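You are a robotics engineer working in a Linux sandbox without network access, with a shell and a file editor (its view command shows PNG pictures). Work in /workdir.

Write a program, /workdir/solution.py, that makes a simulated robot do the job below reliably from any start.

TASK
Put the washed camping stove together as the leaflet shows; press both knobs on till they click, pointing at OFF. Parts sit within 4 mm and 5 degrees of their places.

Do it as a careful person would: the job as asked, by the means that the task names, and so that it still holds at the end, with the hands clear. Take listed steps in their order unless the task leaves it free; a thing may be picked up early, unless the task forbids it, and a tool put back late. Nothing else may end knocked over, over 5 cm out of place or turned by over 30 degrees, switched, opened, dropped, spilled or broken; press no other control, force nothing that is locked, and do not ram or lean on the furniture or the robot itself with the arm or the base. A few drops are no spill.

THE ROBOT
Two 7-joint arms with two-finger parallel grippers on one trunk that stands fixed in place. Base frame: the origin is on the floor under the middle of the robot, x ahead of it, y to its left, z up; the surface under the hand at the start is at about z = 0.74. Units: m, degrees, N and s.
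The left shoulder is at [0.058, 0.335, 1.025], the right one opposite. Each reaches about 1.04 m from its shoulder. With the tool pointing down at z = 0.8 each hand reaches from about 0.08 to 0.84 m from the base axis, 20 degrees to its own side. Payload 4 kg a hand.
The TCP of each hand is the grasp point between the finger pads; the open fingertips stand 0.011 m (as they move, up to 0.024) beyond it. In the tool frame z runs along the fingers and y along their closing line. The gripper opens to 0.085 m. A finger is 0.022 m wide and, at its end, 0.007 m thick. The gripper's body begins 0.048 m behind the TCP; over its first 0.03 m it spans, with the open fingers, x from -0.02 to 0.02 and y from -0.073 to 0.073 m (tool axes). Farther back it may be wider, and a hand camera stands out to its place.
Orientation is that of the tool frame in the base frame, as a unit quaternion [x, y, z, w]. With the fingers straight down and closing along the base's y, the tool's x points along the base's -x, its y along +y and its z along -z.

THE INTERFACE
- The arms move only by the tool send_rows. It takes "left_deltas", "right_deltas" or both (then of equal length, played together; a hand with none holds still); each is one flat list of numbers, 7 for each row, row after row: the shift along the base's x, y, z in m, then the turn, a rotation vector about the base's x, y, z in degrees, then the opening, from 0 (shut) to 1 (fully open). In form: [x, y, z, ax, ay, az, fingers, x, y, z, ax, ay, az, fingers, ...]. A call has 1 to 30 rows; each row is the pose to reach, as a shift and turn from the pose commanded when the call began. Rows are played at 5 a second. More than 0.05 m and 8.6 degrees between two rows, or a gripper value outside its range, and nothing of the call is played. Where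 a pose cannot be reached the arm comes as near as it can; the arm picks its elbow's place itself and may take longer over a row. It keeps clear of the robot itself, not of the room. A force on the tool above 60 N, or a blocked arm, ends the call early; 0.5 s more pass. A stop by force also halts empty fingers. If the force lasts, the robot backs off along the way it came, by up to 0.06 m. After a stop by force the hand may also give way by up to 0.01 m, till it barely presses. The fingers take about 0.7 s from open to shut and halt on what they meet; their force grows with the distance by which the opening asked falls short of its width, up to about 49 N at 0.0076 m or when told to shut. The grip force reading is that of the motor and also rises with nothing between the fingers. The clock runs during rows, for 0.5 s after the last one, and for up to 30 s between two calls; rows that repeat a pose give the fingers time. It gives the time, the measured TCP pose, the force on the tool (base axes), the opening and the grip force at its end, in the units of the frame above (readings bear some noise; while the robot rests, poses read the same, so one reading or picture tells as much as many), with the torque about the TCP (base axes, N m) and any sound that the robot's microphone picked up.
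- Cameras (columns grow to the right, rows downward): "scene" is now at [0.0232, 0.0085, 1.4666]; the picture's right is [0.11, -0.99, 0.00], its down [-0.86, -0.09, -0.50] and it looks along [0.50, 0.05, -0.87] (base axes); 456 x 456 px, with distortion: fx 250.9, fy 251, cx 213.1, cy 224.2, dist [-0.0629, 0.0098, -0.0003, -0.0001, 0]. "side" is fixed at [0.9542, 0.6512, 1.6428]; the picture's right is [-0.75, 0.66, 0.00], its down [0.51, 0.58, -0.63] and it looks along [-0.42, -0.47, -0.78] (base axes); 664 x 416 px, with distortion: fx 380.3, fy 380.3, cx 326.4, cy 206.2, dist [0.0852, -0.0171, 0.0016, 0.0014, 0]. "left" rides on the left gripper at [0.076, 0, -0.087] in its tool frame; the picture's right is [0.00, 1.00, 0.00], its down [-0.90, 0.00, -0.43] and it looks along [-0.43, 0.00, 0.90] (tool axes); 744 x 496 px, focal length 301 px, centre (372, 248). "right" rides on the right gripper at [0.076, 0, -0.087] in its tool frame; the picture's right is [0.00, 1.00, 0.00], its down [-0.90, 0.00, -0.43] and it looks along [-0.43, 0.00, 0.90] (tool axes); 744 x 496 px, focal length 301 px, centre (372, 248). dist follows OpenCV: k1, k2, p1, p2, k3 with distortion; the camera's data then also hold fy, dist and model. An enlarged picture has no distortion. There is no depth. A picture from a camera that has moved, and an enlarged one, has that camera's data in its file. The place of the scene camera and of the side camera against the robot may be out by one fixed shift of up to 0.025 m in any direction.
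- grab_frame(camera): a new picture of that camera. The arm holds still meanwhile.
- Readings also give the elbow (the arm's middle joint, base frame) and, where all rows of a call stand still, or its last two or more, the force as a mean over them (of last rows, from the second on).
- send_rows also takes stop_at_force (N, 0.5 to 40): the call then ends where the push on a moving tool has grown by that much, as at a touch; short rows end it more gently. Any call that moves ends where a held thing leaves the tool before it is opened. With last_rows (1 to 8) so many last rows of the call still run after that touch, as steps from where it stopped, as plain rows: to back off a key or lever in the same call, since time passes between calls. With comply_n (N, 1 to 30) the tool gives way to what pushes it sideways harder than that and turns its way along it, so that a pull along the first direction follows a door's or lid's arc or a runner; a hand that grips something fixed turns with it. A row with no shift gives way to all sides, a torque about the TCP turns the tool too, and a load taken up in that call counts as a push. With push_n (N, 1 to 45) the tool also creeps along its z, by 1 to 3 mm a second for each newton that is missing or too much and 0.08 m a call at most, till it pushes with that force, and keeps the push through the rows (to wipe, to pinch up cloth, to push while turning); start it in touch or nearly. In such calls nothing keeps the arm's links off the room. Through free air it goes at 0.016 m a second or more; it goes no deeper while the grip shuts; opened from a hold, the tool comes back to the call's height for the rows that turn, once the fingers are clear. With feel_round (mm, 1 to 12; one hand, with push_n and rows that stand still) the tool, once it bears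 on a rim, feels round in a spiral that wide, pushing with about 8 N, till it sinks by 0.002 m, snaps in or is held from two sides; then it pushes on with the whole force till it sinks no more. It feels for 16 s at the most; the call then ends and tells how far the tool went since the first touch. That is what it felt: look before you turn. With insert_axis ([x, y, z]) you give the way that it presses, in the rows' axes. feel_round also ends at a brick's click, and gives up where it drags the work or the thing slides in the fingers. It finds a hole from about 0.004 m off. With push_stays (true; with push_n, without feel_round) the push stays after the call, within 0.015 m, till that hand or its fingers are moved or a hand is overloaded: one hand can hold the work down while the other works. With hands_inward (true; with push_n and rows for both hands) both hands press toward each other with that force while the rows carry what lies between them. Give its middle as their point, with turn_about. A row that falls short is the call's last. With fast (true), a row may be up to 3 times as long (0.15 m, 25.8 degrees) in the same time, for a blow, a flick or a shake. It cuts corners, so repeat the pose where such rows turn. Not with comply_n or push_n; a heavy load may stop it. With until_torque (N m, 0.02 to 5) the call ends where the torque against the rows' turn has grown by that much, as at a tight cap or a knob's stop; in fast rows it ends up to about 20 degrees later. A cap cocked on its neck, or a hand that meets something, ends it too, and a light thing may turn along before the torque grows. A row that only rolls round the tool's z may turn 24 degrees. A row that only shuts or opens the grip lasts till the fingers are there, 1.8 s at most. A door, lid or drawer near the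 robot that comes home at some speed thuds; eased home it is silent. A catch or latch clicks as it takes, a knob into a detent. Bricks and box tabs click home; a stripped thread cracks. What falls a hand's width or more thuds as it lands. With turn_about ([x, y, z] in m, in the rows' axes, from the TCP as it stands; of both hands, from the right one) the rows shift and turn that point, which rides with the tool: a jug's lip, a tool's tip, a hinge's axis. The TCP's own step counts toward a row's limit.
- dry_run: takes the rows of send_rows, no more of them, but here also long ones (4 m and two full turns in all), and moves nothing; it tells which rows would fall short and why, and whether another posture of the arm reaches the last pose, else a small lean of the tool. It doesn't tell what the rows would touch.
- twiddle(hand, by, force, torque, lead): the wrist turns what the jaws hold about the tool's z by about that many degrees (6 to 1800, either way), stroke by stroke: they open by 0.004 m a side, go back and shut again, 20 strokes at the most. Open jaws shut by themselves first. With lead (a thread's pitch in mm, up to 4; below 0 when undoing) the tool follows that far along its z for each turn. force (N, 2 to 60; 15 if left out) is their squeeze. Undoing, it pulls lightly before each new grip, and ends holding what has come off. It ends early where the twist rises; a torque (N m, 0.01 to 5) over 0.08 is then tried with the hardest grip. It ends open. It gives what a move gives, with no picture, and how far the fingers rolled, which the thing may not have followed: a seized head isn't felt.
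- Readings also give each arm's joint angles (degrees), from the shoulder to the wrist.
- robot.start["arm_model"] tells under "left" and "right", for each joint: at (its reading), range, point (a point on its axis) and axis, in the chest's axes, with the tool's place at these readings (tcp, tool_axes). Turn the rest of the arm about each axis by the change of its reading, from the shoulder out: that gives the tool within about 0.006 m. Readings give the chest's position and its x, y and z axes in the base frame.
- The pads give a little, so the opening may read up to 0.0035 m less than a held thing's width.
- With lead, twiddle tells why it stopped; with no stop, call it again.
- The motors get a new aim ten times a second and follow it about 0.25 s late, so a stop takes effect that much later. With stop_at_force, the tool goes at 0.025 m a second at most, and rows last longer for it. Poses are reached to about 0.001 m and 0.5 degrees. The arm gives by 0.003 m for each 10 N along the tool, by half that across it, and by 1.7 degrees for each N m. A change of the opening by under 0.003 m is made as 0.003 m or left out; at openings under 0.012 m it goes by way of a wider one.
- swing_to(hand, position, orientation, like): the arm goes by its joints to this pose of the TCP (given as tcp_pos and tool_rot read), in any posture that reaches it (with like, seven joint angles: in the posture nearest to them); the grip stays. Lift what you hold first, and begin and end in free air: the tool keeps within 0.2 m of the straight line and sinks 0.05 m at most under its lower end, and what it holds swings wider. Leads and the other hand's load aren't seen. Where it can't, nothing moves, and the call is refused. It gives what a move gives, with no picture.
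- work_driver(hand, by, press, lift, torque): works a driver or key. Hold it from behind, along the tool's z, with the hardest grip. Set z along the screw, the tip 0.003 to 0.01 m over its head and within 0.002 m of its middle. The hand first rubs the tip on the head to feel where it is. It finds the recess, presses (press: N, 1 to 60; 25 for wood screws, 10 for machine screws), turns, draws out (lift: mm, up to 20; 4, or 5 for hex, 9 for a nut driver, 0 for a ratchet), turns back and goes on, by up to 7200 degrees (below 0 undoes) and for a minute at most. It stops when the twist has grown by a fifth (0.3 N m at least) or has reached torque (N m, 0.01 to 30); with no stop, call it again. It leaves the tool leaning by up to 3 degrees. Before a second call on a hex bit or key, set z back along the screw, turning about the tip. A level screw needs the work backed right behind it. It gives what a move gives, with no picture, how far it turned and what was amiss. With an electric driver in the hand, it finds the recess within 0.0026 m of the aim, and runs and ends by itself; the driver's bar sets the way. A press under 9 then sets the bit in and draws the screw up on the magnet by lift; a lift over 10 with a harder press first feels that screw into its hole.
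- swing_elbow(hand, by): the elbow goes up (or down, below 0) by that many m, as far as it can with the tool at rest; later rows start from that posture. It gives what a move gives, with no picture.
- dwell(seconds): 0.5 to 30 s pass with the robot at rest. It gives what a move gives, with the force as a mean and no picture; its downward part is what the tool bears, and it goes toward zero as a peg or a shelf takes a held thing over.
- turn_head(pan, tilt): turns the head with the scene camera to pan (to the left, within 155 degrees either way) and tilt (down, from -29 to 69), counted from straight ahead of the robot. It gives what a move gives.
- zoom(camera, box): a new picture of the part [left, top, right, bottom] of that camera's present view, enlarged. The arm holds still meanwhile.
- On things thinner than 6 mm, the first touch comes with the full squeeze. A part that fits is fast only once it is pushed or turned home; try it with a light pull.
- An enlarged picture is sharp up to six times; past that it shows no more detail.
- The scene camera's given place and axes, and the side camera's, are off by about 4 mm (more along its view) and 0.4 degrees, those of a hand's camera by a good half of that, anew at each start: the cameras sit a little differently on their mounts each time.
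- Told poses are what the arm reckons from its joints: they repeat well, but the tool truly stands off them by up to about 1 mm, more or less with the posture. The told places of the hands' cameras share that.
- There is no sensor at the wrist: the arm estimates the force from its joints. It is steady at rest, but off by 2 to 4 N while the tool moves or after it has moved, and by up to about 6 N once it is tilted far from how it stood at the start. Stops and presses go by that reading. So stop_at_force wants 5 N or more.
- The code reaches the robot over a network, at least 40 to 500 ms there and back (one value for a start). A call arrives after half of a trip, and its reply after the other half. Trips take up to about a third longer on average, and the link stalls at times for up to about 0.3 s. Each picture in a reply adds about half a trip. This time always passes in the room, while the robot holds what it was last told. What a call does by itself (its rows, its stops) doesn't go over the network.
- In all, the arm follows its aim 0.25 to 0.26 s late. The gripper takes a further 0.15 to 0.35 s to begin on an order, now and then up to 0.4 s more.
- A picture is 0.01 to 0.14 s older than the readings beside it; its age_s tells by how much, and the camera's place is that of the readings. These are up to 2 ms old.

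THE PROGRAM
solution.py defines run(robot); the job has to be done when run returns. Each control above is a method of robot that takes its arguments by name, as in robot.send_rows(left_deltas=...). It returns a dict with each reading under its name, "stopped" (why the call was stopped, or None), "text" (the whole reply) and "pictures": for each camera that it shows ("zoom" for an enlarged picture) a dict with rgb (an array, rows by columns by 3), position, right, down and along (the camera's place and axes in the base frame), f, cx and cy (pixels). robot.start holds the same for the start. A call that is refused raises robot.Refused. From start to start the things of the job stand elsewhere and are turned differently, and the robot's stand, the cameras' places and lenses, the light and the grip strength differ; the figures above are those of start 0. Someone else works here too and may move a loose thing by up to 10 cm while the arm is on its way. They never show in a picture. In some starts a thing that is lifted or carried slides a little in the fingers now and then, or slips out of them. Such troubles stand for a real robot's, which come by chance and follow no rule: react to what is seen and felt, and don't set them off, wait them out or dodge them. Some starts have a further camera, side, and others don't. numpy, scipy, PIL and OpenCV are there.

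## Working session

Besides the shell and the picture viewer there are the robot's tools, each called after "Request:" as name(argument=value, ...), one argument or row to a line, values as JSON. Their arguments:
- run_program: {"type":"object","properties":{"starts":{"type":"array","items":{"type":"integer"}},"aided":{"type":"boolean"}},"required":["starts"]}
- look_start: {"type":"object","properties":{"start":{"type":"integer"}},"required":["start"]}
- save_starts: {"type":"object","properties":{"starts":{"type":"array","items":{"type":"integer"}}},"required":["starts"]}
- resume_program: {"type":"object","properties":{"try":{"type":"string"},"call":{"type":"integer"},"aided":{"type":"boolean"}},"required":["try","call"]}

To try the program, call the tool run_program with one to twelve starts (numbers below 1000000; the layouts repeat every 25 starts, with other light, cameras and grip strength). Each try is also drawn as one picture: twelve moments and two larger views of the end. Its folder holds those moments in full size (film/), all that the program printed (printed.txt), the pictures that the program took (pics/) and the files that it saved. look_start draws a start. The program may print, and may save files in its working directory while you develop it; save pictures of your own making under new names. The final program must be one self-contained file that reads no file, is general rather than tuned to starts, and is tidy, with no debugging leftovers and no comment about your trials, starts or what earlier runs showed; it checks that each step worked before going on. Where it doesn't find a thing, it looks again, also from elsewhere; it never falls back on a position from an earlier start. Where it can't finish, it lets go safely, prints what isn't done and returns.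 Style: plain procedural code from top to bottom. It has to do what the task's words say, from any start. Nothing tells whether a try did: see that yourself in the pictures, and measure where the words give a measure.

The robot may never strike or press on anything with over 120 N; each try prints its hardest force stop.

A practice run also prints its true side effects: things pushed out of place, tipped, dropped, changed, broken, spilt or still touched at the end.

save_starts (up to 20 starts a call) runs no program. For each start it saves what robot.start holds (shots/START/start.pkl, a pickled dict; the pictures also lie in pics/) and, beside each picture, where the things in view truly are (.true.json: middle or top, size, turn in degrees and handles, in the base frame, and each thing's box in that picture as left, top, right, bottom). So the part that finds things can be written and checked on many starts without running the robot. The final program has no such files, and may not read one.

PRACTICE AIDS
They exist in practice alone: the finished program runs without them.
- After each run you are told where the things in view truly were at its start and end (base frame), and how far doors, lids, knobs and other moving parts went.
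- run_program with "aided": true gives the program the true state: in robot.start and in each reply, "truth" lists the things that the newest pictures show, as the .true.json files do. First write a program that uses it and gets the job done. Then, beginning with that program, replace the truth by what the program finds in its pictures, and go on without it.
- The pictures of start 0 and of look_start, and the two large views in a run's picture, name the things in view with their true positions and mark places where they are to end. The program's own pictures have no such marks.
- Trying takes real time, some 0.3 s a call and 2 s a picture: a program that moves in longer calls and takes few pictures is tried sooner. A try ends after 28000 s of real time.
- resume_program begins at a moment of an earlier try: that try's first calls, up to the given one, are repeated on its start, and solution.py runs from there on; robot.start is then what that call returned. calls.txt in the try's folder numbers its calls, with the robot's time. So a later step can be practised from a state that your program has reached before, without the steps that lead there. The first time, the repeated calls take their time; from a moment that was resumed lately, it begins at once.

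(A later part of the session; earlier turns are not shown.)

```bash
cd /workdir; cat src/a_head.py src/b_kinds.py src/c_motion.py
```

```text
"""Put the camping stove together in the leaflet's order.

Lengths are in millimetres and angles in degrees.  Poses are 4 x 4 matrices in the base frame; a part's own frame has
its origin in the middle of its underside.  The stove's frame lies on the deck, midway between the two jets.
"""
from types import SimpleNamespace as Record

import cv2
import numpy as np
from numpy.linalg import inv, norm
from scipy.spatial.transform import Rotation

HANDS = ("left", "right")
SIDE = {"left": 1, "right": -1}
SHOULDER = {hand: np.array([60.0, 330.0 * SIDE[hand], 1025.0]) for hand in HANDS}
UPPER_ARM, FOREARM, WRIST_TO_TCP = 421.0, 314.0, 309.5
REST_JOINTS = [-40, 10, 0, 95, 0, 75, 0]
FULL_OPENING = 85.0
CAMERA_PLACE = np.array([76.0, 0.0, -87.0])
TABLE, DECK = 740.0, 798.0
JET_Y, SPINDLE_X, SPINDLE_Y, CHANNEL_X, CHANNEL_Y = 95.0, -104.0, 32.0, -10.0, 186.3

world = Record()


class Trouble(Exception):
    """A step did not work out; the message tells how."""


# ---------------------------------------------------------------- geometry

def sin(angle):
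    return np.sin(np.radians(angle))


def cos(angle):
    return np.cos(np.radians(angle))


def wrap(angle, period=360):
    return (angle + period / 2) % period - period / 2


def shift(x=0.0, y=0.0, z=0.0):
    pose = np.eye(4)
    pose[:3, 3] = x, y, z
    return pose


def turn(axis, angle):
    pose = np.eye(4)
    pose[:3, :3] = Rotation.from_euler(axis, angle, degrees=True).as_matrix()
    return pose


def frame(position, yaw=0.0):
    return shift(*position) @ turn("z", yaw)


def motion(step):
    """The pose made by a shift and a rotation vector; or many of them."""
    pose = np.tile(np.eye(4), (*step.shape[:-1], 1, 1))
    pose[..., :3, 3] = step[..., :3]
    pose[..., :3, :3] = Rotation.from_rotvec(step[..., 3:], degrees=True).as_matrix()
    return pose


def step_of(pose):
    return np.r_[place_of(pose), Rotation.from_matrix(pose[:3, :3]).as_rotvec(degrees=True)]


def unit(vectors):
    return vectors / norm(vectors, axis=-1, keepdims=True)


def apply(pose, points):
    """Points (n x 3) moved by one pose or by each of many."""
    return points @ np.swapaxes(pose[..., :3, :3], -1, -2) + pose[..., None, :3, 3]


def place_of(pose):
    return pose[..., :3, 3]


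def yaw_of(pose):
    return np.degrees(np.arctan2(pose[..., 1, 0], pose[..., 0, 0]))


def tilt_of(pose):
    return np.degrees(np.arccos(np.clip(pose[2, 2], -1, 1)))


def angle_between(a, b):
    return norm(step_of(inv(a) @ b)[3:])


def gap_between(a, b):
    """Level distance of two poses."""
    return norm(place_of(a)[:2] - place_of(b)[:2])


def stance(lean, roll=0.0):
    """The tool pointing down with its camera ahead, the fingers leaning forward."""
    return turn("x", roll) @ turn("y", -lean) @ turn("x", 180)


def heading_of(tool):
    """The tool's turn about the upright, its lean left aside."""
    return np.degrees(np.arctan2(tool[..., 0, 1] + tool[..., 1, 0], tool[..., 0, 0] - tool[..., 1, 1]))


def bearing(hand, position):
    offset = position - SHOULDER[hand]
    return np.degrees(np.arctan2(offset[..., 1], offset[..., 0]))


def wrist_of(tool):
    return place_of(tool) - WRIST_TO_TCP * tool[..., :3, 2]


def tip_length(opening):
    """How far the fingertips stand beyond the TCP."""
    return np.sqrt(57.5 ** 2 - (opening / 2 - 5.65) ** 2) - 33.0


# ---------------------------------------------------------------- what the things look like

UP, DOWN, OUT, IN = (0, 1), (0, -1), (1, 0), (-1, 0)
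ANY, DARK, WARM, PALE, STEEL = range(5)


def circle(radius, z, face=UP, count=48):
    """A round edge, seen where the face (outward, upward) is turned to the camera.

    Each row holds a point, the edge's direction there and two normals.  An edge shows where just one of these is
    turned to the camera; the second is zero except on a flank.
    """
    angle = (np.arange(count) + 0.5) * 360 / count
    out, up = np.c_[cos(angle), sin(angle), 0 * angle], np.array([0, 0, 1])
    return np.stack([radius * out + z * up, np.cross(up, out), face[0] * out + face[1] * up, 0 * out], axis=1)


def line(start, end, count, face=(0, 0, 1), next_face=(0, 0, 0)):
    start, end = np.array(start, float), np.array(end, float)
    return np.array([[start + (i + 0.5) / count * (end - start), unit(end - start), face, next_face] for i in range(count)])


def drum(radius, bottom, top, count=48):
    """The outline of an upright cylinder."""
    return np.vstack([circle(radius, top, IN, count), circle(radius, bottom, OUT, count)])


def moved(pose, edges):
    edges = edges @ pose[:3, :3].T
    edges[:, 0] += place_of(pose)
    return edges


def flank(radius, bottom, top):
    """The straight sides of an upright cylinder's outline."""
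    edge = line((radius, 0, bottom), (radius, 0, top), int((top - bottom) / 3) + 2, (cos(10), sin(10), 0), (cos(10), -sin(10), 0))
    return np.vstack([moved(turn("z", angle), edge) for angle in range(0, 360, 20)])


def make_shape(edges, paint, spots, balance=0.0):
    """The edges of a thing, and some spots on it that have the given paint.

    With balance, edges that run across most of the others count for more.
    """
    return Record(edges=np.vstack(edges), paint=paint, spots=np.vstack(spots)[:, 0], balance=balance)


def drip_shape():
    return make_shape([circle(56.7, 14.3, UP, 72), circle(53.55, 13.8, UP, 72), circle(27.9, 1)], STEEL, [circle(36, 2, UP, 12)])


def body_shape(radius):
    return make_shape([circle(radius - 1.05, 20), circle(radius - 0.1, 1, OUT), circle(15.9, 20), circle(10.4, 13.5, UP, 24),
                       circle(10.4, 0, IN, 24)], STEEL, [circle(radius / 2 + 7.5, 20, UP, 12)])


def flame_shape(radius):
    return make_shape([drum(radius - 0.1, 5.6, 16), circle(12.9, 16, UP, 36)], WARM, [circle(radius / 2 + 5, 16, UP, 12)])


def slots_shape(radius):
    """The slots that run outward at the rim of a flame ring's top."""
    slot = line((radius - 3, 0, 16), (radius - 1, 0, 16), 1)
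    return make_shape([moved(turn("z", angle), slot) for angle in range(0, 360, 3)], ANY, [slot])


def cap_shape(radius):
    return make_shape([circle(radius, 12.1, UP, 64), circle(radius, 5.6, OUT, 64)], DARK, [circle(radius - 5, 12, UP, 9), circle(6, 15, UP, 3)])


def knob_shape():
    return make_shape([circle(14.05, 21, UP, 24), circle(17.9, -0.3, OUT), circle(15.5, 19.3, IN)], DARK, [circle(10, 21, UP, 12)])


def pointer_shape():
    edges = [line((2, 1.42 * side, 21), (12.5, 1.42 * side, 21), 16) for side in (1, -1)]
    return make_shape(edges + [line((1, -1, 21), (1, 1, 21), 4)], PALE, [line((3, 0, 21), (13, 0, 21), 6)])


def pan_shape():
    return make_shape([drum(68.05, 0, 6.9, 96), circle(61, 6.9, OUT, 96), circle(61, 0, IN, 96)], DARK, [circle(64.5, 3, UP, 24)])


def arms_shape():
    arm = np.vstack([line((27, 2.5 * side, z), (57, 2.5 * side, z), 8, (0, way * side, 0))
                     for side in (1, -1) for z, way in ((54.7, -1), (49, 1))]
                    + [line((24.5, -1.5, z), (24.5, 1.5, z), 3, (way, 0, 0)) for z, way in ((54.7, 1), (49, -1))]
                    + [line((68, -1.2, 49.7), (68, 1.2, 49.7), 5, (-1, 0, 0))])
    spins = [turn("z", angle) for angle in range(0, 360, 90)]
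    return make_shape([moved(spin, arm) for spin in spins], DARK, [moved(spin, line((26, 0, 52), (64, 0, 52), 4)) for spin in spins])


def sheet_shape():
    """A wind shield; its ends show only from the side."""
    edges = [line((-54, 1.2 * side, 84.6), (54, 1.2 * side, 84.6), 16, (0, -side, 0.05)) for side in (1, -1)]
    for end in (1, -1):
        for side in (1, -1):
            edges += [line((75 * end, 0, 30), (75 * end, 0, 64), 6, (0, side, -0.2)),
                      line((59 * end, 0, 83), (73 * end, 0, 69), 5, (0, side, -0.2))]
    return make_shape(edges, ANY, [line((-50, 0, 60), (50, 0, 60), 4)])


def stand_shape():
    """A wind shield in its wooden stand."""
    edges = [sheet_shape().edges]
    for side in (1, -1):
        edges += [line((-84, 18.2 * side, 24.5), (84, 18.2 * side, 24.5), 20, (0, side, 0.3)),
                  line((-84, 18.2 * side, -4), (84, 18.2 * side, -4), 20, (0, side, -0.1)),
                  line((84.2 * side, -18, 24.5), (84.2 * side, 18, 24.5), 12, (-side, 0, 0)),
                  line((84.2 * side, -18, -4), (84.2 * side, 18, -4), 12, (side, 0, 0))]
    return make_shape(edges, WARM, [line((-80, y, 20), (80, y, 20), 6) for y in (-11, 11)])


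def plate_shape():
    """The whole outline of a wind shield."""
    corners = np.array([(-75, 0, 0), (75, 0, 0), (75, 0, 67.5), (57.5, 0, 85), (-57.5, 0, 85), (-75, 0, 67.5)])
    edges = [line(start, end, int(norm(end - start) / 7) + 5, (0, side, 0))
             for start, end in zip(corners, np.roll(corners, 1, axis=0)) for side in (1, -1)]
    return make_shape(edges, STEEL, [line((-60, 0, z), (60, 0, z), 4) for z in (15, 70)], 0.9)


def solid_shape(paint, bottom, top, *circles):
    """A small round part as it shows from any side: its two outer rims (radius, z), and the circles on its faces."""
    rims = [(*bottom, DOWN), (*bottom, OUT), (*top, OUT), (*top, UP)]
    edges = [circle(radius, z, face, int(1.6 * radius) + 6) for radius, z, face in rims + list(circles)]
    edges.append(flank(top[0], bottom[1] + 2 * (bottom[0] - top[0]), top[1]))
    return make_shape(edges, paint, [circle(0.75 * top[0], (bottom[1] + top[1]) / 2, UP, 12)], 0.9)


def jet_shape():
    return make_shape([circle(25.5, 5, UP, 64), circle(8.05, 18.2, UP, 32), circle(9.9, 16.3, IN, 32)], WARM, [circle(17, 5, UP, 12)])


def spindle_shape():
    return make_shape([drum(8.95, 0, 2, 36), circle(2, 14, UP, 16), circle(3, 13, IN, 16)], WARM, [circle(6.5, 2, UP, 8)])


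def channel_shape():
    sides = [line((-76, y * side, z), (76, y * side, z), 24, face) for side in (1, -1)
             for y, z, face in ((5.7, 22.2, (0, -side, 0)), (2.4, 22.2, (0, 0, 1)), (5.7, -0.4, (0, side, 0)))]
    ends = [line((x * side, -y, z), (x * side, y, z), 8, face) for side in (1, -1)
            for x, y, z, face in ((80.3, 5, 22.2, (-side, 0, 0)), (76.4, 1.5, 22.2, (0, 0, 1)), (80.3, 5, -0.4, (side, 0, 0)))]
    spots = [line((-76, 4.6 * side, 22), (76, 4.6 * side, 22), 8) for side in (1, -1)]
    return make_shape(sides + ends, DARK, spots + [line((79 * side, -4, 22), (79 * side, 4, 22), 4) for side in (1, -1)])


def stove_shape():
    burner = np.vstack([drum(26.9, 0.3, 3.6), circle(71.3, 4.6, UP, 64)])
    edges, spots = [], []
    for side in (1, -1):
        channel = shift(CHANNEL_X, CHANNEL_Y * side)
        edges += [moved(shift(0, JET_Y * side), burner), moved(channel, channel_shape().edges[::2]),
                  moved(shift(SPINDLE_X, SPINDLE_Y * side), drum(8.8, -0.5, 1.9, 24))]
        spots.append(moved(channel, line((-76, 0, 15), (76, 0, 15), 12)))
    return make_shape(edges, DARK, spots)


def finger_shape(opening):
    """The two pads as the hand's camera sees them, in the tool frame."""
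    ends = [((-11, 0, -28), (-11, 0, -7)), ((-6, 0, 0), (6, 0, 0)), ((9.56, 1, -1.44), (9.56, 6, -1.44)),
            ((11, 6.5, -34), (11, 6.5, -6)), ((11, 1.43, -34), (11, 1.43, -6)), ((11, 2, -37.5), (11, 6, -37.5)),
            ((0, 0, -25), (0, 0, -4))]
    ends = np.add(ends, (0, opening / 2, tip_length(opening)))
    pads = [[line(*pair * (1, side, 1), 10, (1, 0, 0)) for pair in ends] for side in (1, -1)]
    return make_shape(pads[0][:-1] + pads[1][:-1], DARK, [pad[-1] for pad in pads])


def make_kind(name, count, outline, solid, radius, height, width, holds, seat, entry, marks=None, gap=6, symmetry=10, grip_step=10):
    """A kind of part.

    outline, marks: the shapes that show its place and its turn; solid: the one that shows it when it has tumbled;
    width: what the fingers span when they hold it; holds: where the fingertips take it (x, y, z, roll); seat: its
    height above the deck when it is on; entry: how far it sinks from first meeting the stove; gap: the room left
    beside each finger; symmetry, grip_step: the steps in which it may be turned on its seat and in the hand.
    """
    kind = Record(**locals())
    kind.shape = Record(**{**vars(outline), "edges": np.vstack([outline.edges, marks.edges])}) if marks else outline
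    kind.solid = solid or kind.shape
    return kind


SIZES = (("large", 28), ("small", 20))
DRIP = make_kind("drip ring", 2, drip_shape(), None, 57, 14, 4, [(0, 52.8, 7, -9), (0, -52.8, 7, 9)], 0, 14, gap=5)
BODIES = [make_kind(size + " burner body", 1, body_shape(r),
                    solid_shape(STEEL, (r - 0.1, 0), (r - 0.5, 19.7), (15.9, 20, UP), (10.4, 13.5, UP), (10.4, 0, DOWN)),
                    r, 20, 2 * r, [(0, 0, 6, 0)], 5, 13) for size, r in SIZES]
FLAMES = [make_kind(size + " flame ring", 1, flame_shape(r + 1),
                    solid_shape(WARM, (r + 0.9, 5.6), (r + 0.9, 16), (12.9, 16, UP), (15.4, 0, DOWN), (12.9, 0, DOWN)),
                    r + 1, 16, 2 * r + 2, [(0, 0, 6.5, 0)], 19, 6) for size, r in SIZES]
CAPS = [make_kind(size + " burner cap", 1, cap_shape(r + 2), solid_shape(DARK, (r + 2, 5.6), (r + 2, 12.1), (12.4, 0, DOWN)),
                  r + 2, 15, 2 * r + 4, [(0, 0, 6, 0)], 29, 6) for size, r in SIZES]
PAN = make_kind("pan support", 2, pan_shape(), None, 68.5, 56, 4.5, [(-50, 0, 38, 0)], 0, 15, arms_shape(), 8, 90, 90)
KNOB = make_kind("knob", 2, knob_shape(), solid_shape(DARK, (17.9, 0), (15.4, 20.3), (3.3, 0, DOWN)),
                 18, 21, 31.5, [(0, 0, 6, 0)], 3, 11, pointer_shape(), symmetry=360)
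SHIELD = make_kind("wind shield", 2, stand_shape(), plate_shape(), 75, 85, 3, [(0, 0, 63, 0)], 0, 24, None, 8, 180, 180)
KINDS = [DRIP, *BODIES, *FLAMES, *CAPS, PAN, KNOB, SHIELD]
STOVE, JET, SPINDLE, CHANNEL, SHEET = stove_shape(), jet_shape(), spindle_shape(), channel_shape(), sheet_shape()
TABLE_EDGE = make_shape([line((0, -550, 0), (0, 550, 0), 110)], ANY, [line((0, -500, 0), (0, 500, 0), 10)])
SHIELD_CORNER = (-56, 0, 58, 0)
FINGERTIPS = make_kind("fingertips", 0, plate_shape(), None, 0, 0, 0, [(0, 0, 3, 0)], 0, 0, gap=0, symmetry=360)


def middle_of(kind, pose):
    return place_of(pose @ shift(z=kind.height / 2))


def heights_of(kind, pose):
    """The heights of the points of a part, for one pose or for each of many."""
    return pose[..., 2, :3] @ kind.solid.edges[::3, 0].T + pose[..., 2, 3:]


def turned_over(kind):
    return shift(z=kind.height) @ turn("x", 180)


def laid_flat(pose):
    """The pose of a shield that lies on the table, nearest to the given one."""
    middle = frame((*middle_of(SHIELD, pose)[:2], TABLE + 1.5), yaw_of(pose))
    return middle @ turn("x", np.copysign(90, pose[2, 1])) @ shift(z=-SHIELD.height / 2)


def can_roll(kind):
    return kind.radius < 50


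def upright_on_table(pose):
    return pose[2, 3] < TABLE + 12 and tilt_of(pose) < 10


# ---------------------------------------------------------------- moving

def tool_pose(hand):
    pose = shift(*np.multiply(world.reading[hand + "_tcp_pos"], 1000))
    pose[:3, :3] = Rotation.from_quat(world.reading[hand + "_tool_rot"]).as_matrix()
    return pose


def grip_width(hand):
    return world.reading[hand + "_grip_width"] * 1000


def push_on(hand):
    return world.reading[hand + "_force"][2]


def play(paths, **options):
    """Send the rows that lead each hand through its list of poses."""
    for hand, poses in paths.items():
        start, numbers = tool_pose(hand), []
        for pose in poses:
            rotation = Rotation.from_matrix(pose[:3, :3] @ start[:3, :3].T).as_rotvec(degrees=True)
            numbers += [*(place_of(pose) - place_of(start)) / 1000, *rotation, world.opening[hand] / FULL_OPENING]
        options[hand + "_deltas"] = [float(number) for number in numbers]
    try:
        world.reading = world.robot.send_rows(**options)
    except world.robot.Refused as refusal:
        raise Trouble(f"a move was refused: {refusal}") from refusal
    return world.reading["stopped"]


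def way_to(hand, goals, pace):
    """Poses from here through the goals, one for each row.

    The hand turns the way that its last joint allows.  Where it leans far, it turns about the wrist.
    """
    start, poses = tool_pose(hand), []
    sense = world.wrist_sense[hand]
    likely = bearing(hand, place_of(start)) + sense * world.reading[hand + "_joint angles"][6]
    first = likely + wrap(heading_of(start) - likely)
    for goal in goals:
        ahead = bearing(hand, wrist_of(goal))
        last = ahead + wrap(heading_of(goal) - ahead)
        own = (turn("z", -first) @ start)[:3, :3]
        change = Rotation.from_matrix((turn("z", -last) @ goal)[:3, :3] @ own.T).as_rotvec(degrees=True)
        arm = WRIST_TO_TCP if max(start[2, 2], goal[2, 2]) > -0.6 else 0
        pivot, angle = place_of(start @ shift(z=-arm)), np.hypot(norm(change), last - first)
        step = place_of(goal @ shift(z=-arm)) - pivot
        count = max((norm(step) + arm * np.radians(angle)) / pace, angle / 6.5)
        count = int(np.ceil(1.2 * count - 0.2)) if count > 1 else 1
        for t in np.arange(1, count + 1) / count:
            t -= 0.2 * np.sin(2 * np.pi * t) / (2 * np.pi)
            pose = frame(pivot + t * step, first + t * (last - first))
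            pose[:3, :3] = pose[:3, :3] @ Rotation.from_rotvec(t * change, degrees=True).as_matrix() @ own
            poses.append(pose @ shift(z=arm))
        start, first = goal, last
    return poses + poses[-1:]


def check_arrival(hand, goal, within):
    """Where the arm has fallen short, note the place of its wrist, so that later plans keep away from there."""
    if norm(place_of(tool_pose(hand)) - place_of(goal)) > within:
        world.awkward[hand].append(wrist_of(goal))
        raise Trouble(f"the {hand} arm fell short of its goal")


def travel(goals, pace=38.0, **options):
    """Take the hands through their goals."""
    ways = {hand: way_to(hand, goals[hand], pace) for hand in goals}
    for first in range(0, max(len(way) for way in ways.values()), 24):
        parts = {hand: way[first:first + 24] or way[-1:] for hand, way in ways.items()}
        length = max(len(part) for part in parts.values())
        stopped = play({hand: part + part[-1:] * (length - len(part)) for hand, part in parts.items()}, **options)
        if stopped:
            raise Trouble(stopped)
        for hand, part in parts.items():
            check_arrival(hand, part[-1], 25)


def move(hand, *goals, pace=38.0):
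    travel({hand: goals}, pace)


def settle(hand, goal, within):
    """Go the last bit to the goal."""
    for _ in range(3):
        if gap_between(tool_pose(hand), goal) < within:
            return
        move(hand, goal)
    check_arrival(hand, goal, 4)


def feel_along(hand, step, force, pace=4.0):
    """Shift by the step, or till something is met; tells whether it was."""
    start = tool_pose(hand)
    count = int(np.clip(np.ceil(norm(step) / pace), 1, 30))
    poses = [shift(*step * (row + 1) / count) @ start for row in range(count)]
    return bool(play({hand: poses}, stop_at_force=force))


def feel_down(hand, depth, force, pace=4.0):
    return feel_along(hand, np.array([0, 0, -depth]), force, pace)


def set_grip(hand, opening):
    world.opening[hand] = min(opening, FULL_OPENING)
    play({hand: [tool_pose(hand)] * 3})


def gripper_points(opening):
    """Points on the outside of the hand, in the tool frame."""
    half, tip = opening / 2, tip_length(opening)
    layers = [(tip, 11, half + 7.5), (tip - 7, 11, half + 10), (tip - 12, 11, half + 14), (tip - 24, 11, half + 14),
              (tip - 36, 15, half + 18), (tip - 46, 19, half + 36), (-45, 20, max(half + 36, 55)),
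              (-70, 20, 66 + half / 4), (-97, 20, 66 + half / 4), (-125, 39, 39), (-190, 46, 46), (-260, 46, 46)]
    points = [(x * a, y * side, z) for z, x, y in layers for a in (-1, 0, 1) for side in (-1, 1)]
    points += [(x, half * side, tip) for x in (-11, 11) for side in (-1, 1)]
    points += [(x, y, z) for x, z in ((66, -95), (103, -100), (103, -128), (-57, -96), (-57, -136)) for y in (-19, 19)]
    points += [(90, y, z) for z in (-150, -195) for y in (-46, 0, 46)]
    return np.array(points, float)


def cruising_height():
    """The height at which hands and carried parts clear everything, also if a part slides in the fingers."""
    return max([heights_of(part.kind, part.pose).max() for part in world.parts if part.pose is not None] + [TABLE + 89]) + 25


def sag_of(hand, tool):
    """How far the hand, or the part that it holds, would hang below cruising height in this pose."""
    lowest = apply(tool, gripper_points(world.opening[hand]))[:, 2].min()
    if world.carried and world.carried.hand == hand:
        lowest = min(lowest, heights_of(world.carried.part.kind, tool @ world.carried.held).min())
    return cruising_height() - lowest


def aloft(hand, tool):
    return shift(z=sag_of(hand, tool)) @ tool


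def rise(hand, extra=0.0):
    """Straight up to cruising height, or so much higher."""
    goal = shift(z=extra) @ aloft(hand, tool_pose(hand))
    # After a push the arm's aim lies lower than the hand, so the first try may end short.
    for _ in range(2):
        if goal[2, 3] - tool_pose(hand)[2, 3] > 2:
            stopped = play({hand: way_to(hand, [goal], 25.0)})
            if stopped:
                raise Trouble(stopped)


def cross_to(hand, goal, pace=38.0):
    """Over the table to the goal, passing in front of the leaflet, and higher up if the hand dips as it turns."""
    start, goals = tool_pose(hand), []
    if world.stove is not None and abs(start[1, 3] - goal[1, 3]) > 60:
        limit = world.stove[0, 3] + 20
        goals = [shift(x=limit - end[0, 3]) @ end for end in (start, goal) if end[0, 3] > limit + 30]
    sag = max(sag_of(hand, pose) for pose in way_to(hand, [*goals, goal], pace))
    if sag > 8:
        goals = [shift(z=sag) @ pose for pose in (start, *goals, goal)]
    move(hand, *goals, goal, pace=pace)


def rest_pose(hand):
    return frame((330, 560 * SIDE[hand], 1050), 35 * SIDE[hand]) @ stance(0)


def park(hand):
    if gap_between(tool_pose(hand), rest_pose(hand)) > 30:
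        rise(hand, 40)
        cross_to(hand, rest_pose(hand))


def unwind(hand):
    """Bring the arm back to its usual posture if its shoulder has wound itself up."""
    joints, goal = world.reading[hand + "_joint angles"], rest_pose(hand)
    if abs(joints[0]) > 120 or abs(joints[2]) > 100 or joints[1] < -5:
        park(hand)
        try:
            world.reading = world.robot.swing_to(hand=hand, position=(place_of(goal) / 1000).tolist(), like=REST_JOINTS,
                                                 orientation=Rotation.from_matrix(goal[:3, :3]).as_quat().tolist())
        except world.robot.Refused as refusal:
            print(f"The {hand} arm keeps its posture: {refusal}")


def get_ready(hand):
    """Clear the table's air of the other hand, and lift this one to cruising height."""
    park("left" if hand == "right" else "right")
    unwind(hand)
    rise(hand, 10)
```

```bash
cd /workdir; cat src/d_pic.py src/e_plan.py
```

```text
# ---------------------------------------------------------------- pictures

def take_picture(hand, spot=None, radius=0.0):
    """The hand camera's whole view, or an enlarged one of so much round a spot."""
    tool, camera = tool_pose(hand), world.camera[hand]
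    if spot is None:
        shot = world.robot.grab_frame(camera=hand)["pictures"][hand]
    else:
        local = apply(inv(tool @ camera.mount), spot[None])[0]
        half = camera.size / camera.size[1] * np.clip(camera.focus * radius / local[2], 42, camera.size[1] / 2 - 1)
        middle = np.clip(camera.size / 2 + camera.focus * local[:2] / local[2], half, camera.size - half)
        shot = world.robot.zoom(camera=hand, box=[int(v) for v in (*middle - half, *middle + half)])["pictures"]["zoom"]
    return prepare(shot, hand, tool, grip_width(hand))


def prepare(shot, hand, tool, opening):
    """A picture with its camera's data, and with a map of where the fingers leave it free."""
    colour = cv2.GaussianBlur(shot["rgb"].astype(np.float32), (0, 0), 0.8)
    picture = Record(hand=hand, tool=tool, pose=tool @ world.camera[hand].mount, focus=shot["f"], colour=colour,
                     centre=np.array([shot["cx"], shot["cy"]]), size=np.array(colour.shape[1::-1]), layers={})
    picture.free = np.pad(np.ones(np.subtract(colour.shape[:2], 6), np.float32), 3)
    half, tip = opening / 2, tip_length(opening)
    pieces = ([(11.5, half - 0.5, half + 7.5, tip), (11.5, half - 0.5, half + 7.5, tip - 38)],
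              [(8.5, half, half + 11, tip - 7), (8.5, half, half + 16, tip - 14), (13, half, half + 18, tip - 38)],
              [(20, half - 1, half + 14, tip - 44), (15, half, half + 32, tip - 46), (20, 0, 66 + half / 4, -82)])
    for side in (1, -1):
        for piece in pieces:
            corners = np.array([(x * a, y * side, z) for x, *ys, z in piece for y in ys for a in (1, -1)])
            cv2.fillConvexPoly(picture.free, cv2.convexHull(project(picture, apply(tool, corners)).astype(np.int32)), 0)
    return picture


def project(picture, points):
    return to_pixels(picture, apply(inv(picture.pose), points))


def to_pixels(picture, local):
    return picture.centre - 0.5 + picture.focus * local[..., :2] / np.maximum(local[..., 2:], 10)


def pixel_size(picture, points):
    """How many millimetres a pixel covers at these points."""
    return max(np.median((points - place_of(picture.pose)) @ picture.pose[:3, 2]), 10) / picture.focus


def sample(image, pixels):
    return cv2.remap(image, pixels.astype(np.float32), None, cv2.INTER_LINEAR)


def warmth_of(colour):
    return np.log((colour[..., 0] + 15) / (colour[..., 2] + 15))


def edges_in(colour):
    """For each pixel a complex number: how clear an edge it has, and twice the direction across it."""
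    levels = np.log(colour + 15)
    slope = (cv2.Sobel(levels, -1, 1, 0) + 1j * cv2.Sobel(levels, -1, 0, 1)) / 8
    return (slope ** 2).mean(axis=2) / ((np.abs(slope) ** 2).mean(axis=2) + 0.014 ** 2)


def layers_of(picture, shrink):
    """The picture made smaller, as layers: the share of each paint, then its edges with their directions doubled."""
    if shrink not in picture.layers:
        colour, free = (cv2.resize(image, None, fx=1 / shrink, fy=1 / shrink, interpolation=cv2.INTER_AREA)
                        for image in (picture.colour, picture.free))
        edges = edges_in(cv2.GaussianBlur(colour, (0, 0), 0.8) if shrink > 1 else colour)
        bright = np.log(colour + 15).mean(axis=2)
        bright -= np.percentile(bright[free >= np.median(free)], 70)
        warm = np.clip((warmth_of(colour) - world.camera[picture.hand].tint - 0.1) / 0.1, 0, 1)
        dark = np.clip((-0.3 - bright) / 0.25, 0, 1) * (1 - warm)
        layers = np.dstack([np.ones_like(free), dark, warm, 1 - dark - warm, 1 - warm, edges.real, edges.imag])
        picture.layers[shrink] = np.pad(layers * (free > 0.99)[..., None], ((1, 1), (1, 1), (0, 0))).astype(np.float32)
    return picture.layers[shrink]


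# ---------------------------------------------------------------- matching shapes to pictures

def facing(edges, eyes):
    """Which of the edges are turned to a camera at this place in the shape's own frame, or to each of many."""
    first, second = (eyes @ edges[:, face].T > (edges[:, 0] * edges[:, face]).sum(axis=1) for face in (2, 3))
    return first != second


def agreement(shape, picture, poses, grain, stride=1):
    """For each pose, how well the shape's edges and paint show in the picture: about 1 at best, about 0 by chance."""
    points, ways, *_ = np.moveaxis(shape.edges[::stride].astype(np.float32), 1, 0)
    views = (inv(picture.pose) @ poses).astype(np.float32)
    shrink = int(np.clip(round(0.6 * grain / pixel_size(picture, place_of(poses))), 1, 12))
    layers = layers_of(picture, shrink)

    def read(pixels):
        cells = np.clip((pixels + 0.5) / shrink + 1, 0, np.subtract(layers.shape[1::-1], 1)).astype(int)
        return layers[cells[..., 1], cells[..., 0]]

    shown = facing(shape.edges[::stride], -np.einsum("kij,ki->kj", views[:, :3, :3], place_of(views)))
    pixels = to_pixels(picture, apply(views, points))
    way = (to_pixels(picture, apply(views, points + ways)) - pixels) @ (1, 1j) + 1e-9
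    way = (way / np.abs(way)) ** 2
    usual = (way * shown).sum(axis=1, keepdims=True) / (shown.sum(axis=1, keepdims=True) + 1)
    weights = shown / (1 + shape.balance * (way * usual.conj()).real)
    found, spots = read(pixels) * weights[..., None], read(to_pixels(picture, apply(views, shape.spots)))
    edges = -(found[..., -2] * way.real + found[..., -1] * way.imag).sum(axis=1)
    edges /= np.maximum(found[..., ANY].sum(axis=1), 0.6 * weights.sum(axis=1) + 1)
    paint = (spots[..., shape.paint].sum(axis=1) + 0.25) / (spots[..., ANY].sum(axis=1) + 0.5)
    return edges * (0.25 + 0.75 * paint)


def edge_offsets(picture, edges, reach):
    """The visible edge points, the ways across them, how far along these the picture has its edge, and how clearly."""
    eye = place_of(picture.pose)
    points, ways, *_ = np.moveaxis(edges, 1, 0)
    across = unit(np.cross(ways, points - eye))
    size = pixel_size(picture, points)
    reach = max(reach, 1.5 * size)
    count = int(np.ceil(reach / size)) + 2
    offsets = size * np.arange(-count, count + 1)
    pixels = project(picture, points[:, None] + offsets[:, None] * across[:, None])
    along = (project(picture, points + size * ways) - project(picture, points))[:, None]
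    profile = sum(sample(picture.colour, pixels + step * along) for step in (-1.5, 0, 1.5)) / 3
    slope = np.sqrt(((profile[:, 2:] - profile[:, :-2]) ** 2).mean(axis=2)) / 2
    before, middle, after = slope[:, :-2], slope[:, 1:-1], slope[:, 2:]
    contrast = middle / (profile[:, 2:-2].mean(axis=2) + 15) * ((middle >= before) & (middle > after))
    best = np.arange(len(points)), (np.sqrt(contrast) * np.exp(-(offsets[2:-2] / reach) ** 2)).argmax(axis=1)
    before, middle, after = before[best], middle[best], after[best]
    offset = offsets[2:-2][best[1]] + size * np.clip((before - after) / np.minimum(before - 2 * middle + after, -1e-6), -1, 1) / 2
    seen = sample(picture.free, pixels[:, [count - 3, count + 3]]).min(axis=1) > 0.99
    seen &= facing(edges, eye)
    return points[seen], across[seen], offset[seen], np.clip(contrast[best] / 0.02 - 0.3, 0, 1)[seen], size


def refine(shape, picture, pose, spread, reach, prior):
    """The pose at which the shape's edges lie best on those of the picture, and the share of them that do.

    The spread tells how far it may differ from the prior pose, along and about its own axes.
    """
    spread = np.array(spread, float)
    for narrowing in (1, 1, 0.7, 0.5, 0.4, 0.3, 0.25, 0.2):
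        points, across, offset, trust, size = edge_offsets(picture, moved(pose, shape.edges), reach * narrowing)
        levers = np.radians(np.cross(points - place_of(pose), across))
        rows = spread * np.c_[across @ pose[:3, :3], levers @ pose[:3, :3]]
        weight = trust / (1 + (offset / max(reach * narrowing / 2, 0.7 * size)) ** 2) ** 2 / (0.3 ** 2 + size ** 2)
        drift = step_of(inv(prior) @ pose) / np.maximum(spread, 1e-3) * (spread > 0)
        step = np.linalg.solve(np.eye(6) + rows.T @ (weight[:, None] * rows), rows.T @ (weight * offset) - drift)
        pose = pose @ motion(spread * step)
    hits = (trust > 0.3) & (np.abs(offset) < 0.35 + size)
    return pose, hits.sum() / max(len(hits), 0.25 * len(shape.edges))


def poses_round(middle, reach, step, turns=(0,)):
    """A level grid of poses round the given one, each with these turns."""
    xs, ys = (step * np.arange(-(extent // step), extent // step + 1) for extent in np.broadcast_to(reach, 2))
    poses = np.tile(np.array([middle @ turn("z", angle) for angle in turns]), (len(xs), len(ys), 1, 1, 1))
    poses[..., 0, 3] += xs[:, None, None]
    poses[..., 1, 3] += ys[:, None]
    return poses.reshape(-1, 4, 4)


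def scatter(pose, spread, count):
    """Poses strewn round the given one, some close by and some as far as the spread suggests."""
    steps = np.random.default_rng(0).normal(size=(count, 6)) * np.linspace(0, 1.3, count)[:, None] ** 0.5
    return pose @ motion(steps * spread)


def best_poses(shape, pictures, poses, grain, count, apart):
    """So many of the poses that agree best with the pictures and are not close to each other, with their scores."""
    def score(some, stride=1):
        return np.mean([agreement(shape, picture, some, grain, stride) for picture in pictures], axis=0)

    if len(poses) > 3000:
        stride = max(len(shape.edges) // 30, 1)
        rough = np.concatenate([score(poses[first:first + 10000], stride) for first in range(0, len(poses), 10000)])
        poses = poses[np.argsort(-rough)[:1200]]
    scores, chosen = score(poses), []
    while len(chosen) < count and scores.max() > -1:
        chosen.append(Record(pose=poses[scores.argmax()], score=scores.max(), picture=pictures[0]))
        scores[norm(place_of(poses) - place_of(chosen[-1].pose), axis=1) < apart] = -1
    return chosen


def sweep(shape, picture, level, grain, turns=(0,)):
    """The poses on a level plane, all over the picture, at which the shape's main rim shows best."""
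    rims = shape.edges[np.abs(shape.edges[:, 1, 2]) < 0.1]
    heights = rims[:, 0, 2]
    alike = np.abs(heights[:, None] - heights) < 2.6
    points, ways, *_ = np.moveaxis(rims[alike[np.argmax(alike.sum(axis=1) + heights / 100)]], 1, 0)
    xs, ys = (grain * np.arange(-(reach // grain), reach // grain + 1) for reach in (260, 320))
    ray = picture.pose[:3, :3] @ (0, -0.3, 1)
    middle = place_of(picture.pose) + ray * (level - picture.pose[2, 3]) / ray[2]
    places = middle + np.dstack([*np.meshgrid(xs, ys), np.zeros((len(ys), len(xs)))])
    pixels = project(picture, places + (0, 0, points[:, 2].mean()))
    colour = cv2.GaussianBlur(picture.colour, (0, 0), grain / 4)
    field = edges_in(sample(colour, pixels)) * cv2.erode(sample(picture.free, pixels), None)
    half, peaks = int(norm(points[:, :2], axis=1).max() / grain) + 2, []
    for angle in turns:
        spin = np.exp(1j * np.radians(angle))
        cells, pattern = points[:, :2] @ (1, 1j) * spin / grain + half * (1 + 1j), np.zeros((2 * half + 1,) * 2, complex)
        np.add.at(pattern, (np.rint(cells.imag).astype(int), np.rint(cells.real).astype(int)), (ways[:, :2] @ (1, 1j) * spin) ** 2)
        score = -sum(cv2.filter2D(part(field).astype(np.float32), -1, part(pattern), borderType=cv2.BORDER_CONSTANT)
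                     for part in (np.real, np.imag)) / len(points)
        top = (score == cv2.dilate(score, np.ones((5, 5)))) & (score > 0.1)
        peaks += [(value, place, angle) for value, place in zip(score[top], places[top])]
    peaks.sort(key=lambda peak: -peak[0])
    return np.array([frame(place, angle) for _, place, angle in peaks[:60]] + [shift(*middle)])


def locate(shape, picture, poses, grain, spread, prior=None):
    """The best fit that starts from one of the poses.  Its quality is near 1 when the thing is plainly there."""
    fits = best_poses(shape, [picture], poses, grain, 4, 1.6 * grain)
    for fit in fits:
        fit.pose, share = refine(shape, picture, fit.pose, spread, 1.4 * grain, fit.pose if prior is None else prior)
        fit.quality = (share + agreement(shape, picture, fit.pose[None], grain)[0]) / 2
        fit.drift = 0 if prior is None else norm(step_of(inv(prior) @ fit.pose) / np.where(spread, spread, np.inf))
    return max(fits, key=lambda fit: fit.quality - 0.01 * fit.drift ** 2)


def add_turn(kind, fit, grain, spread):
    """The fit of a round outline, with the turn that the marks on the part show."""
    if kind.marks is None:
        return fit
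    turns = wrap(np.arange(72) * kind.symmetry / 72, kind.symmetry)
    turned = best_poses(kind.marks, [fit.picture], poses_round(fit.pose, 0, 1, turns), grain, 1, 1)[0]
    return locate(kind.shape, fit.picture, turned.pose[None], grain, (*spread[:5], 10))


def pin_down(kind, picture, pose, reach, grain):
    """The fit of a part that stands level within this reach of the pose."""
    turns = np.arange(-6, 6.1, 1.5) if kind is SHIELD else (0,)
    spread = (reach, reach, 0.4, 0, 0, 10 if kind is SHIELD else 0)
    return add_turn(kind, locate(kind.outline, picture, poses_round(pose, reach, grain, turns), grain, spread), grain, spread)


def pin_loosely(kind, picture, pose, spread, in_hand=False):
    """The fit of a part that may also lie higher, lower or tilted."""
    # A shield may be out of its stand, and a pan support's ring runs together with the stove's rim.
    plain = SHEET if kind is SHIELD else PAN.marks if kind is PAN and not in_hand else None
    spread = (*spread, 2 if plain else 0)
    fit = locate(plain or kind.outline, picture, scatter(pose, spread, 3000), 1.2, spread, pose)
    return fit if plain else add_turn(kind, fit, 1.2, spread)


def pin_tumbled(kind, picture, pose):
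    """The fit of a part in any attitude.  Of a small part's two ways up, that one wins which explains more edges."""
    spread = (3, 3, 3, 6, 6, 0) if can_roll(kind) else (3, 3, 3, 3, 3, 0 if kind is DRIP else 3)
    middle = shift(z=kind.height / 2)
    fits = [locate(kind.solid, picture, scatter(guess @ middle, spread, 3000) @ inv(middle), 1.2, spread, guess)
            for guess in (pose, pose @ turned_over(kind))[:1 + can_roll(kind)]]
    chance = 0.63 * max(fit.quality for fit in fits)
    for fit in fits:
        eye = place_of(inv(fit.pose) @ picture.pose)
        fit.support = facing(kind.solid.edges, eye).sum() * (fit.quality - chance)
        if kind in FLAMES:
            slots = slots_shape(kind.radius)
            fit.support += facing(slots.edges, eye).sum() * agreement(slots, picture, fit.pose[None], 1.2)[0]
    return max(fits, key=lambda fit: fit.support)


# ---------------------------------------------------------------- choosing a grasp

def seat_of(part):
    x, y = (SPINDLE_X, SPINDLE_Y) if part.kind is KNOB else (CHANNEL_X, CHANNEL_Y) if part.kind is SHIELD else (0, JET_Y)
    return world.stove @ frame((x, y * part.side, part.kind.seat), 45 if part.kind is PAN else 0)


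def on_stove(poses, margin=0.0):
    x, y, _ = np.moveaxis(place_of(inv(world.stove) @ poses), -1, 0)
    return (np.abs(x + 23) < 106 + margin) & (np.abs(y) < 195 + margin)


def obstacles(handled, spot):
    """Upright boxes with round corners, as (pose, half length, half width, corner radius, top); with the radius below
    zero, thin rings.

    The handled part is left out, and so is all that it is meant to sit on at the given spot.
    """
    boxes = []
    for side in (1, -1):
        boxes += [(world.stove @ shift(CHANNEL_X, CHANNEL_Y * side), 82, 7, 0, DECK + 24),
                  (world.stove @ shift(0, JET_Y * side), 0, 0, 10, DECK + 18),
                  (world.stove @ shift(SPINDLE_X, SPINDLE_Y * side), 0, 0, 3, DECK + 14)]
    for part in world.parts:
        if part is not handled and part.pose is not None:
            size = (75, 5, 0) if part.kind is SHIELD else (0, 0, -55) if part.kind is DRIP else (0, 0, part.kind.radius)
            boxes.append((frame(middle_of(part.kind, part.pose), yaw_of(part.pose)), *size, heights_of(part.kind, part.pose).max() + 1))
    boxes = [box for box in boxes if gap_between(box[0], spot) > 6]
    boxes += [(part.home, 84, 18, 0, TABLE + 30) for part in world.parts if part.kind is SHIELD and part.home is not None]
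    return boxes + [(world.stove @ shift(-23), 106, 195, 0, DECK)]


def leaflet_zone():
    """Boxes that fill the room behind the stove where the leaflet leans; it does not reach where a part has stood."""
    edges = world.leaflet_edges
    for part in world.parts:
        if part.pose is not None:
            x, y, _ = place_of(inv(world.stove) @ part.pose)
            if x + part.kind.radius > 190:
                side = 1 if y > 0 else -1
                edges[side] = min(edges[side], abs(y) - part.kind.radius - 15)
    middle, width = (edges[1] - edges[-1]) / 2, (edges[1] + edges[-1]) / 2
    return [(world.stove @ shift(250 + 17 * step, middle), 100, width, 0, TABLE + 35 * (step + 1)) for step in range(8)]


def room_to(box, points):
    """For each set of points, the least distance to the box; below zero inside it."""
    pose, length, width, radius, top = box
    flat = np.abs((points[..., :2] - pose[:2, 3]) @ turn("z", yaw_of(pose))[:2, :2]) - (length, width)
    beside = norm(np.maximum(flat, 0), axis=-1) + np.minimum(flat.max(axis=-1), 0)
    beside = beside - radius if radius >= 0 else np.abs(beside + radius) - 2
    return np.maximum(beside, 2.5 * (points[..., 2] - top)).min(axis=-1)


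def crowding(tools, opening, boxes):
    """A cost for each tool pose that grows as the hand comes close to anything."""
    points = apply(tools, gripper_points(opening))
    off_table = np.maximum(10 * (points[..., 2] - TABLE - 1), world.table_edge - points[..., 0]).min(axis=-1)
    rooms = np.array([room_to(box, points) for box in boxes] + [off_table])
    cost = np.where(rooms < 1, np.inf, (np.maximum(10 - rooms, 0) / 3) ** 2).sum(axis=0)
    return cost + (np.maximum(10 - np.min([room_to(box, points) for box in leaflet_zone()], axis=0), 0) / 5) ** 2


def strain(hand, tools):
    """A cost for each tool pose that grows toward the limits of the arm."""
    wrist = wrist_of(tools)
    offset = wrist - SHOULDER[hand]
    span = norm(offset, axis=1)
    ahead = bearing(hand, wrist)
    twist = np.abs(wrap(heading_of(tools) - ahead))
    knee = np.arccos(np.clip((FOREARM ** 2 + span ** 2 - UPPER_ARM ** 2) / (2 * FOREARM * span), -1, 1))
    slope = np.arcsin(offset[:, 2] / span) - knee
    forearm = np.c_[np.cos(slope) * cos(ahead), np.cos(slope) * sin(ahead), np.sin(slope)]
    bend = np.degrees(np.arccos(np.clip(np.sum(forearm * tools[:, :3, 2], axis=1), -1, 1)))
    across = np.maximum(-SIDE[hand] * ahead - 30, 0)
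    cost = (twist / 80) ** 2 + (np.maximum(np.abs(span - 490) - 180, 0) / 25) ** 2 + (across / 20) ** 2
    cost += (np.maximum(290 - norm(wrist[:, :2], axis=1), 0) / 6) ** 2
    for place in world.awkward[hand]:
        cost += np.maximum(80 - norm(wrist - place, axis=1), 0)
    return np.where((span < 718) & (span > 265) & (twist < 140) & (bend < 105), cost, np.inf)


def lifted(tools, underside, height):
    """The tool poses, raised till the hand and the underside of what it holds are at this height."""
    raised = tools.copy()
    raised[:, 2, 3] += height - np.minimum(apply(tools, gripper_points(20))[..., 2].min(axis=1), underside)
    return raised


def grasps_for(kind, first_tilt, last_tilt):
    """The ways in which the fingers can hold a part that goes from one tilt to another, with the tool's pose in its frame."""
    holds, leans, faces = kind.holds, range(0, 46, 5), [np.eye(4)]
    if first_tilt > 10 and kind is SHIELD:
        holds, leans = holds + [SHIELD_CORNER], range(0, 76, 5)
    elif first_tilt > 10:
        leans = sorted(range(-60, 61, 5), key=abs)
        if can_roll(kind) and first_tilt + last_tilt > 240:
            faces = [turned_over(kind)]
        elif can_roll(kind) and first_tilt + last_tilt > 110:
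            leans, faces = leans[:11], [shift(z=kind.height / 2) @ turn("y", angle) @ shift(z=-14) for angle in (90, -90)]
    return [Record(hold=(x, y, z), lean=abs(lean),
                   grasp=face @ shift(x, y, z) @ stance(lean, roll) @ shift(8 * sin(lean), 0, -tip_length(kind.width)))
            for lean in leans for face in faces for x, y, z, roll in holds]


def plan(part, start, goal, tilt=0.0, kind=None):
    """The cheapest way to take the part at the start and put it down at the goal, tipped by the tilt; or None.

    It names the hand, the tool's pose in the part's frame, and the turn that the part gets against the goal.
    """
    kind, best, height = kind or part.kind, None, cruising_height()
    angles = np.arange(0, 360, 10)
    spins = np.array([turn("z", angle) for angle in angles])
    fitting = ((angles[:, None] - angles) % kind.symmetry == 0) & (angles[:, None] % kind.grip_step == 0)
    tip = shift(z=-heights_of(kind, turn("y", tilt)).min() if tilt else 0) @ turn("y", tilt)
    round_start, round_goal = obstacles(part, start), obstacles(part, goal)
    for option in grasps_for(kind, tilt_of(start), abs(tilt)):
        if best and option.lean / 8 > best.cost:
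            break
        taking, putting = start @ spins @ option.grasp, goal @ spins @ tip @ option.grasp
        tight = [np.max([crowding(taking @ shift(z=-back), kind.width + 2 * kind.gap, round_start)
                         for back in ((0,) if tilt_of(start) < 10 else (0, 22, 45))], axis=0),
                 crowding(putting, kind.width + 2 * min(kind.gap, 4), round_goal)]
        for hand in HANDS if np.isfinite(np.min(tight, axis=1)).all() else ():
            costs = [np.maximum(strain(hand, tools), strain(hand, lifted(tools, end[2, 3], height)))
                     for tools, end in ((taking, start), (putting, goal))]
            total = np.where(fitting, (tight[0] + costs[0])[:, None] + tight[1] + costs[1], np.inf)
            total += option.lean / 8 + (option.lean / 25) ** 4
            first, last = np.unravel_index(np.argmin(total), total.shape)
            if total[first, last] < (best.cost if best else 60):
                best = Record(cost=total[first, last], part=part, hand=hand, hold=option.hold, lean=option.lean,
                              grasp=spins[first] @ option.grasp, goal=goal, spin=spins[last] @ tip @ inv(spins[first]))
    return best


def cheapest(ways):
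    return min(filter(None, ways), key=lambda way: way.cost, default=None)


def clear_spot(part):
    """A place on the table with much room round it, before the shoulder on the part's side."""
    xs, ys = np.arange(world.table_edge + 80, world.stove[0, 3], 20), world.stove[1, 3] + np.arange(-460, 461, 20)
    spots = np.array([(x, y, TABLE) for x in xs for y in ys])
    room = np.min([room_to(box, spots[:, None]) for box in obstacles(part, shift())], axis=0)
    remoteness = norm(spots[:, :2] - (560, np.copysign(330, part.pose[1, 3])), axis=1)
    return spots[np.argmax(np.minimum(room, 140) - remoteness / 10)]


def plan_rescue(part):
    """The way to put a stray part on a clear spot: upright if the hand can turn so far, else as nearly so as it can."""
    spot, ways = frame(clear_spot(part)), []
    for tilt in (0, 40, -40, 75, -75, 180) if can_roll(part.kind) else (0,):
        way = plan(part, part.pose, spot, tilt) if -30 < tilt_of(part.pose) - abs(tilt) < 120 else None
        if way:
            way.cost += abs(tilt) / 4
            ways.append(way)
    return cheapest(ways)


def plan_slide(part):
    """The level shifts by which a lying shield gets past everything to stand out over the table's front edge."""
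    points, boxes, options = apply(part.pose, SHIELD.solid.edges[::3, 0]), obstacles(part, shift()), []
    forward = world.table_edge + 24 - middle_of(SHIELD, part.pose)[0]
    for along in range(-240, 241, 60):
        end = shift(forward, along) @ laid_flat(part.pose)
        way = plan(part, end, seat_of(part)) if abs(end[1, 3] - world.stove[1, 3]) < 520 else None
        for aside in range(-100, 101, 20) if way else ():
            steps = np.array([(0, 0, 0), (0, aside, 0), (forward, aside, 0), (forward, along, 0)])
            track = np.concatenate([np.linspace(a, b, int(norm(b - a) / 10) + 1) for a, b in zip(steps, steps[1:])])
            rubbing = sum(np.maximum(8 - room_to(box, points + track[:, None]), 0).sum() for box in boxes)
            options.append(Record(cost=way.cost + rubbing / 4 + len(track) / 8, steps=steps))
    return cheapest(options)
```

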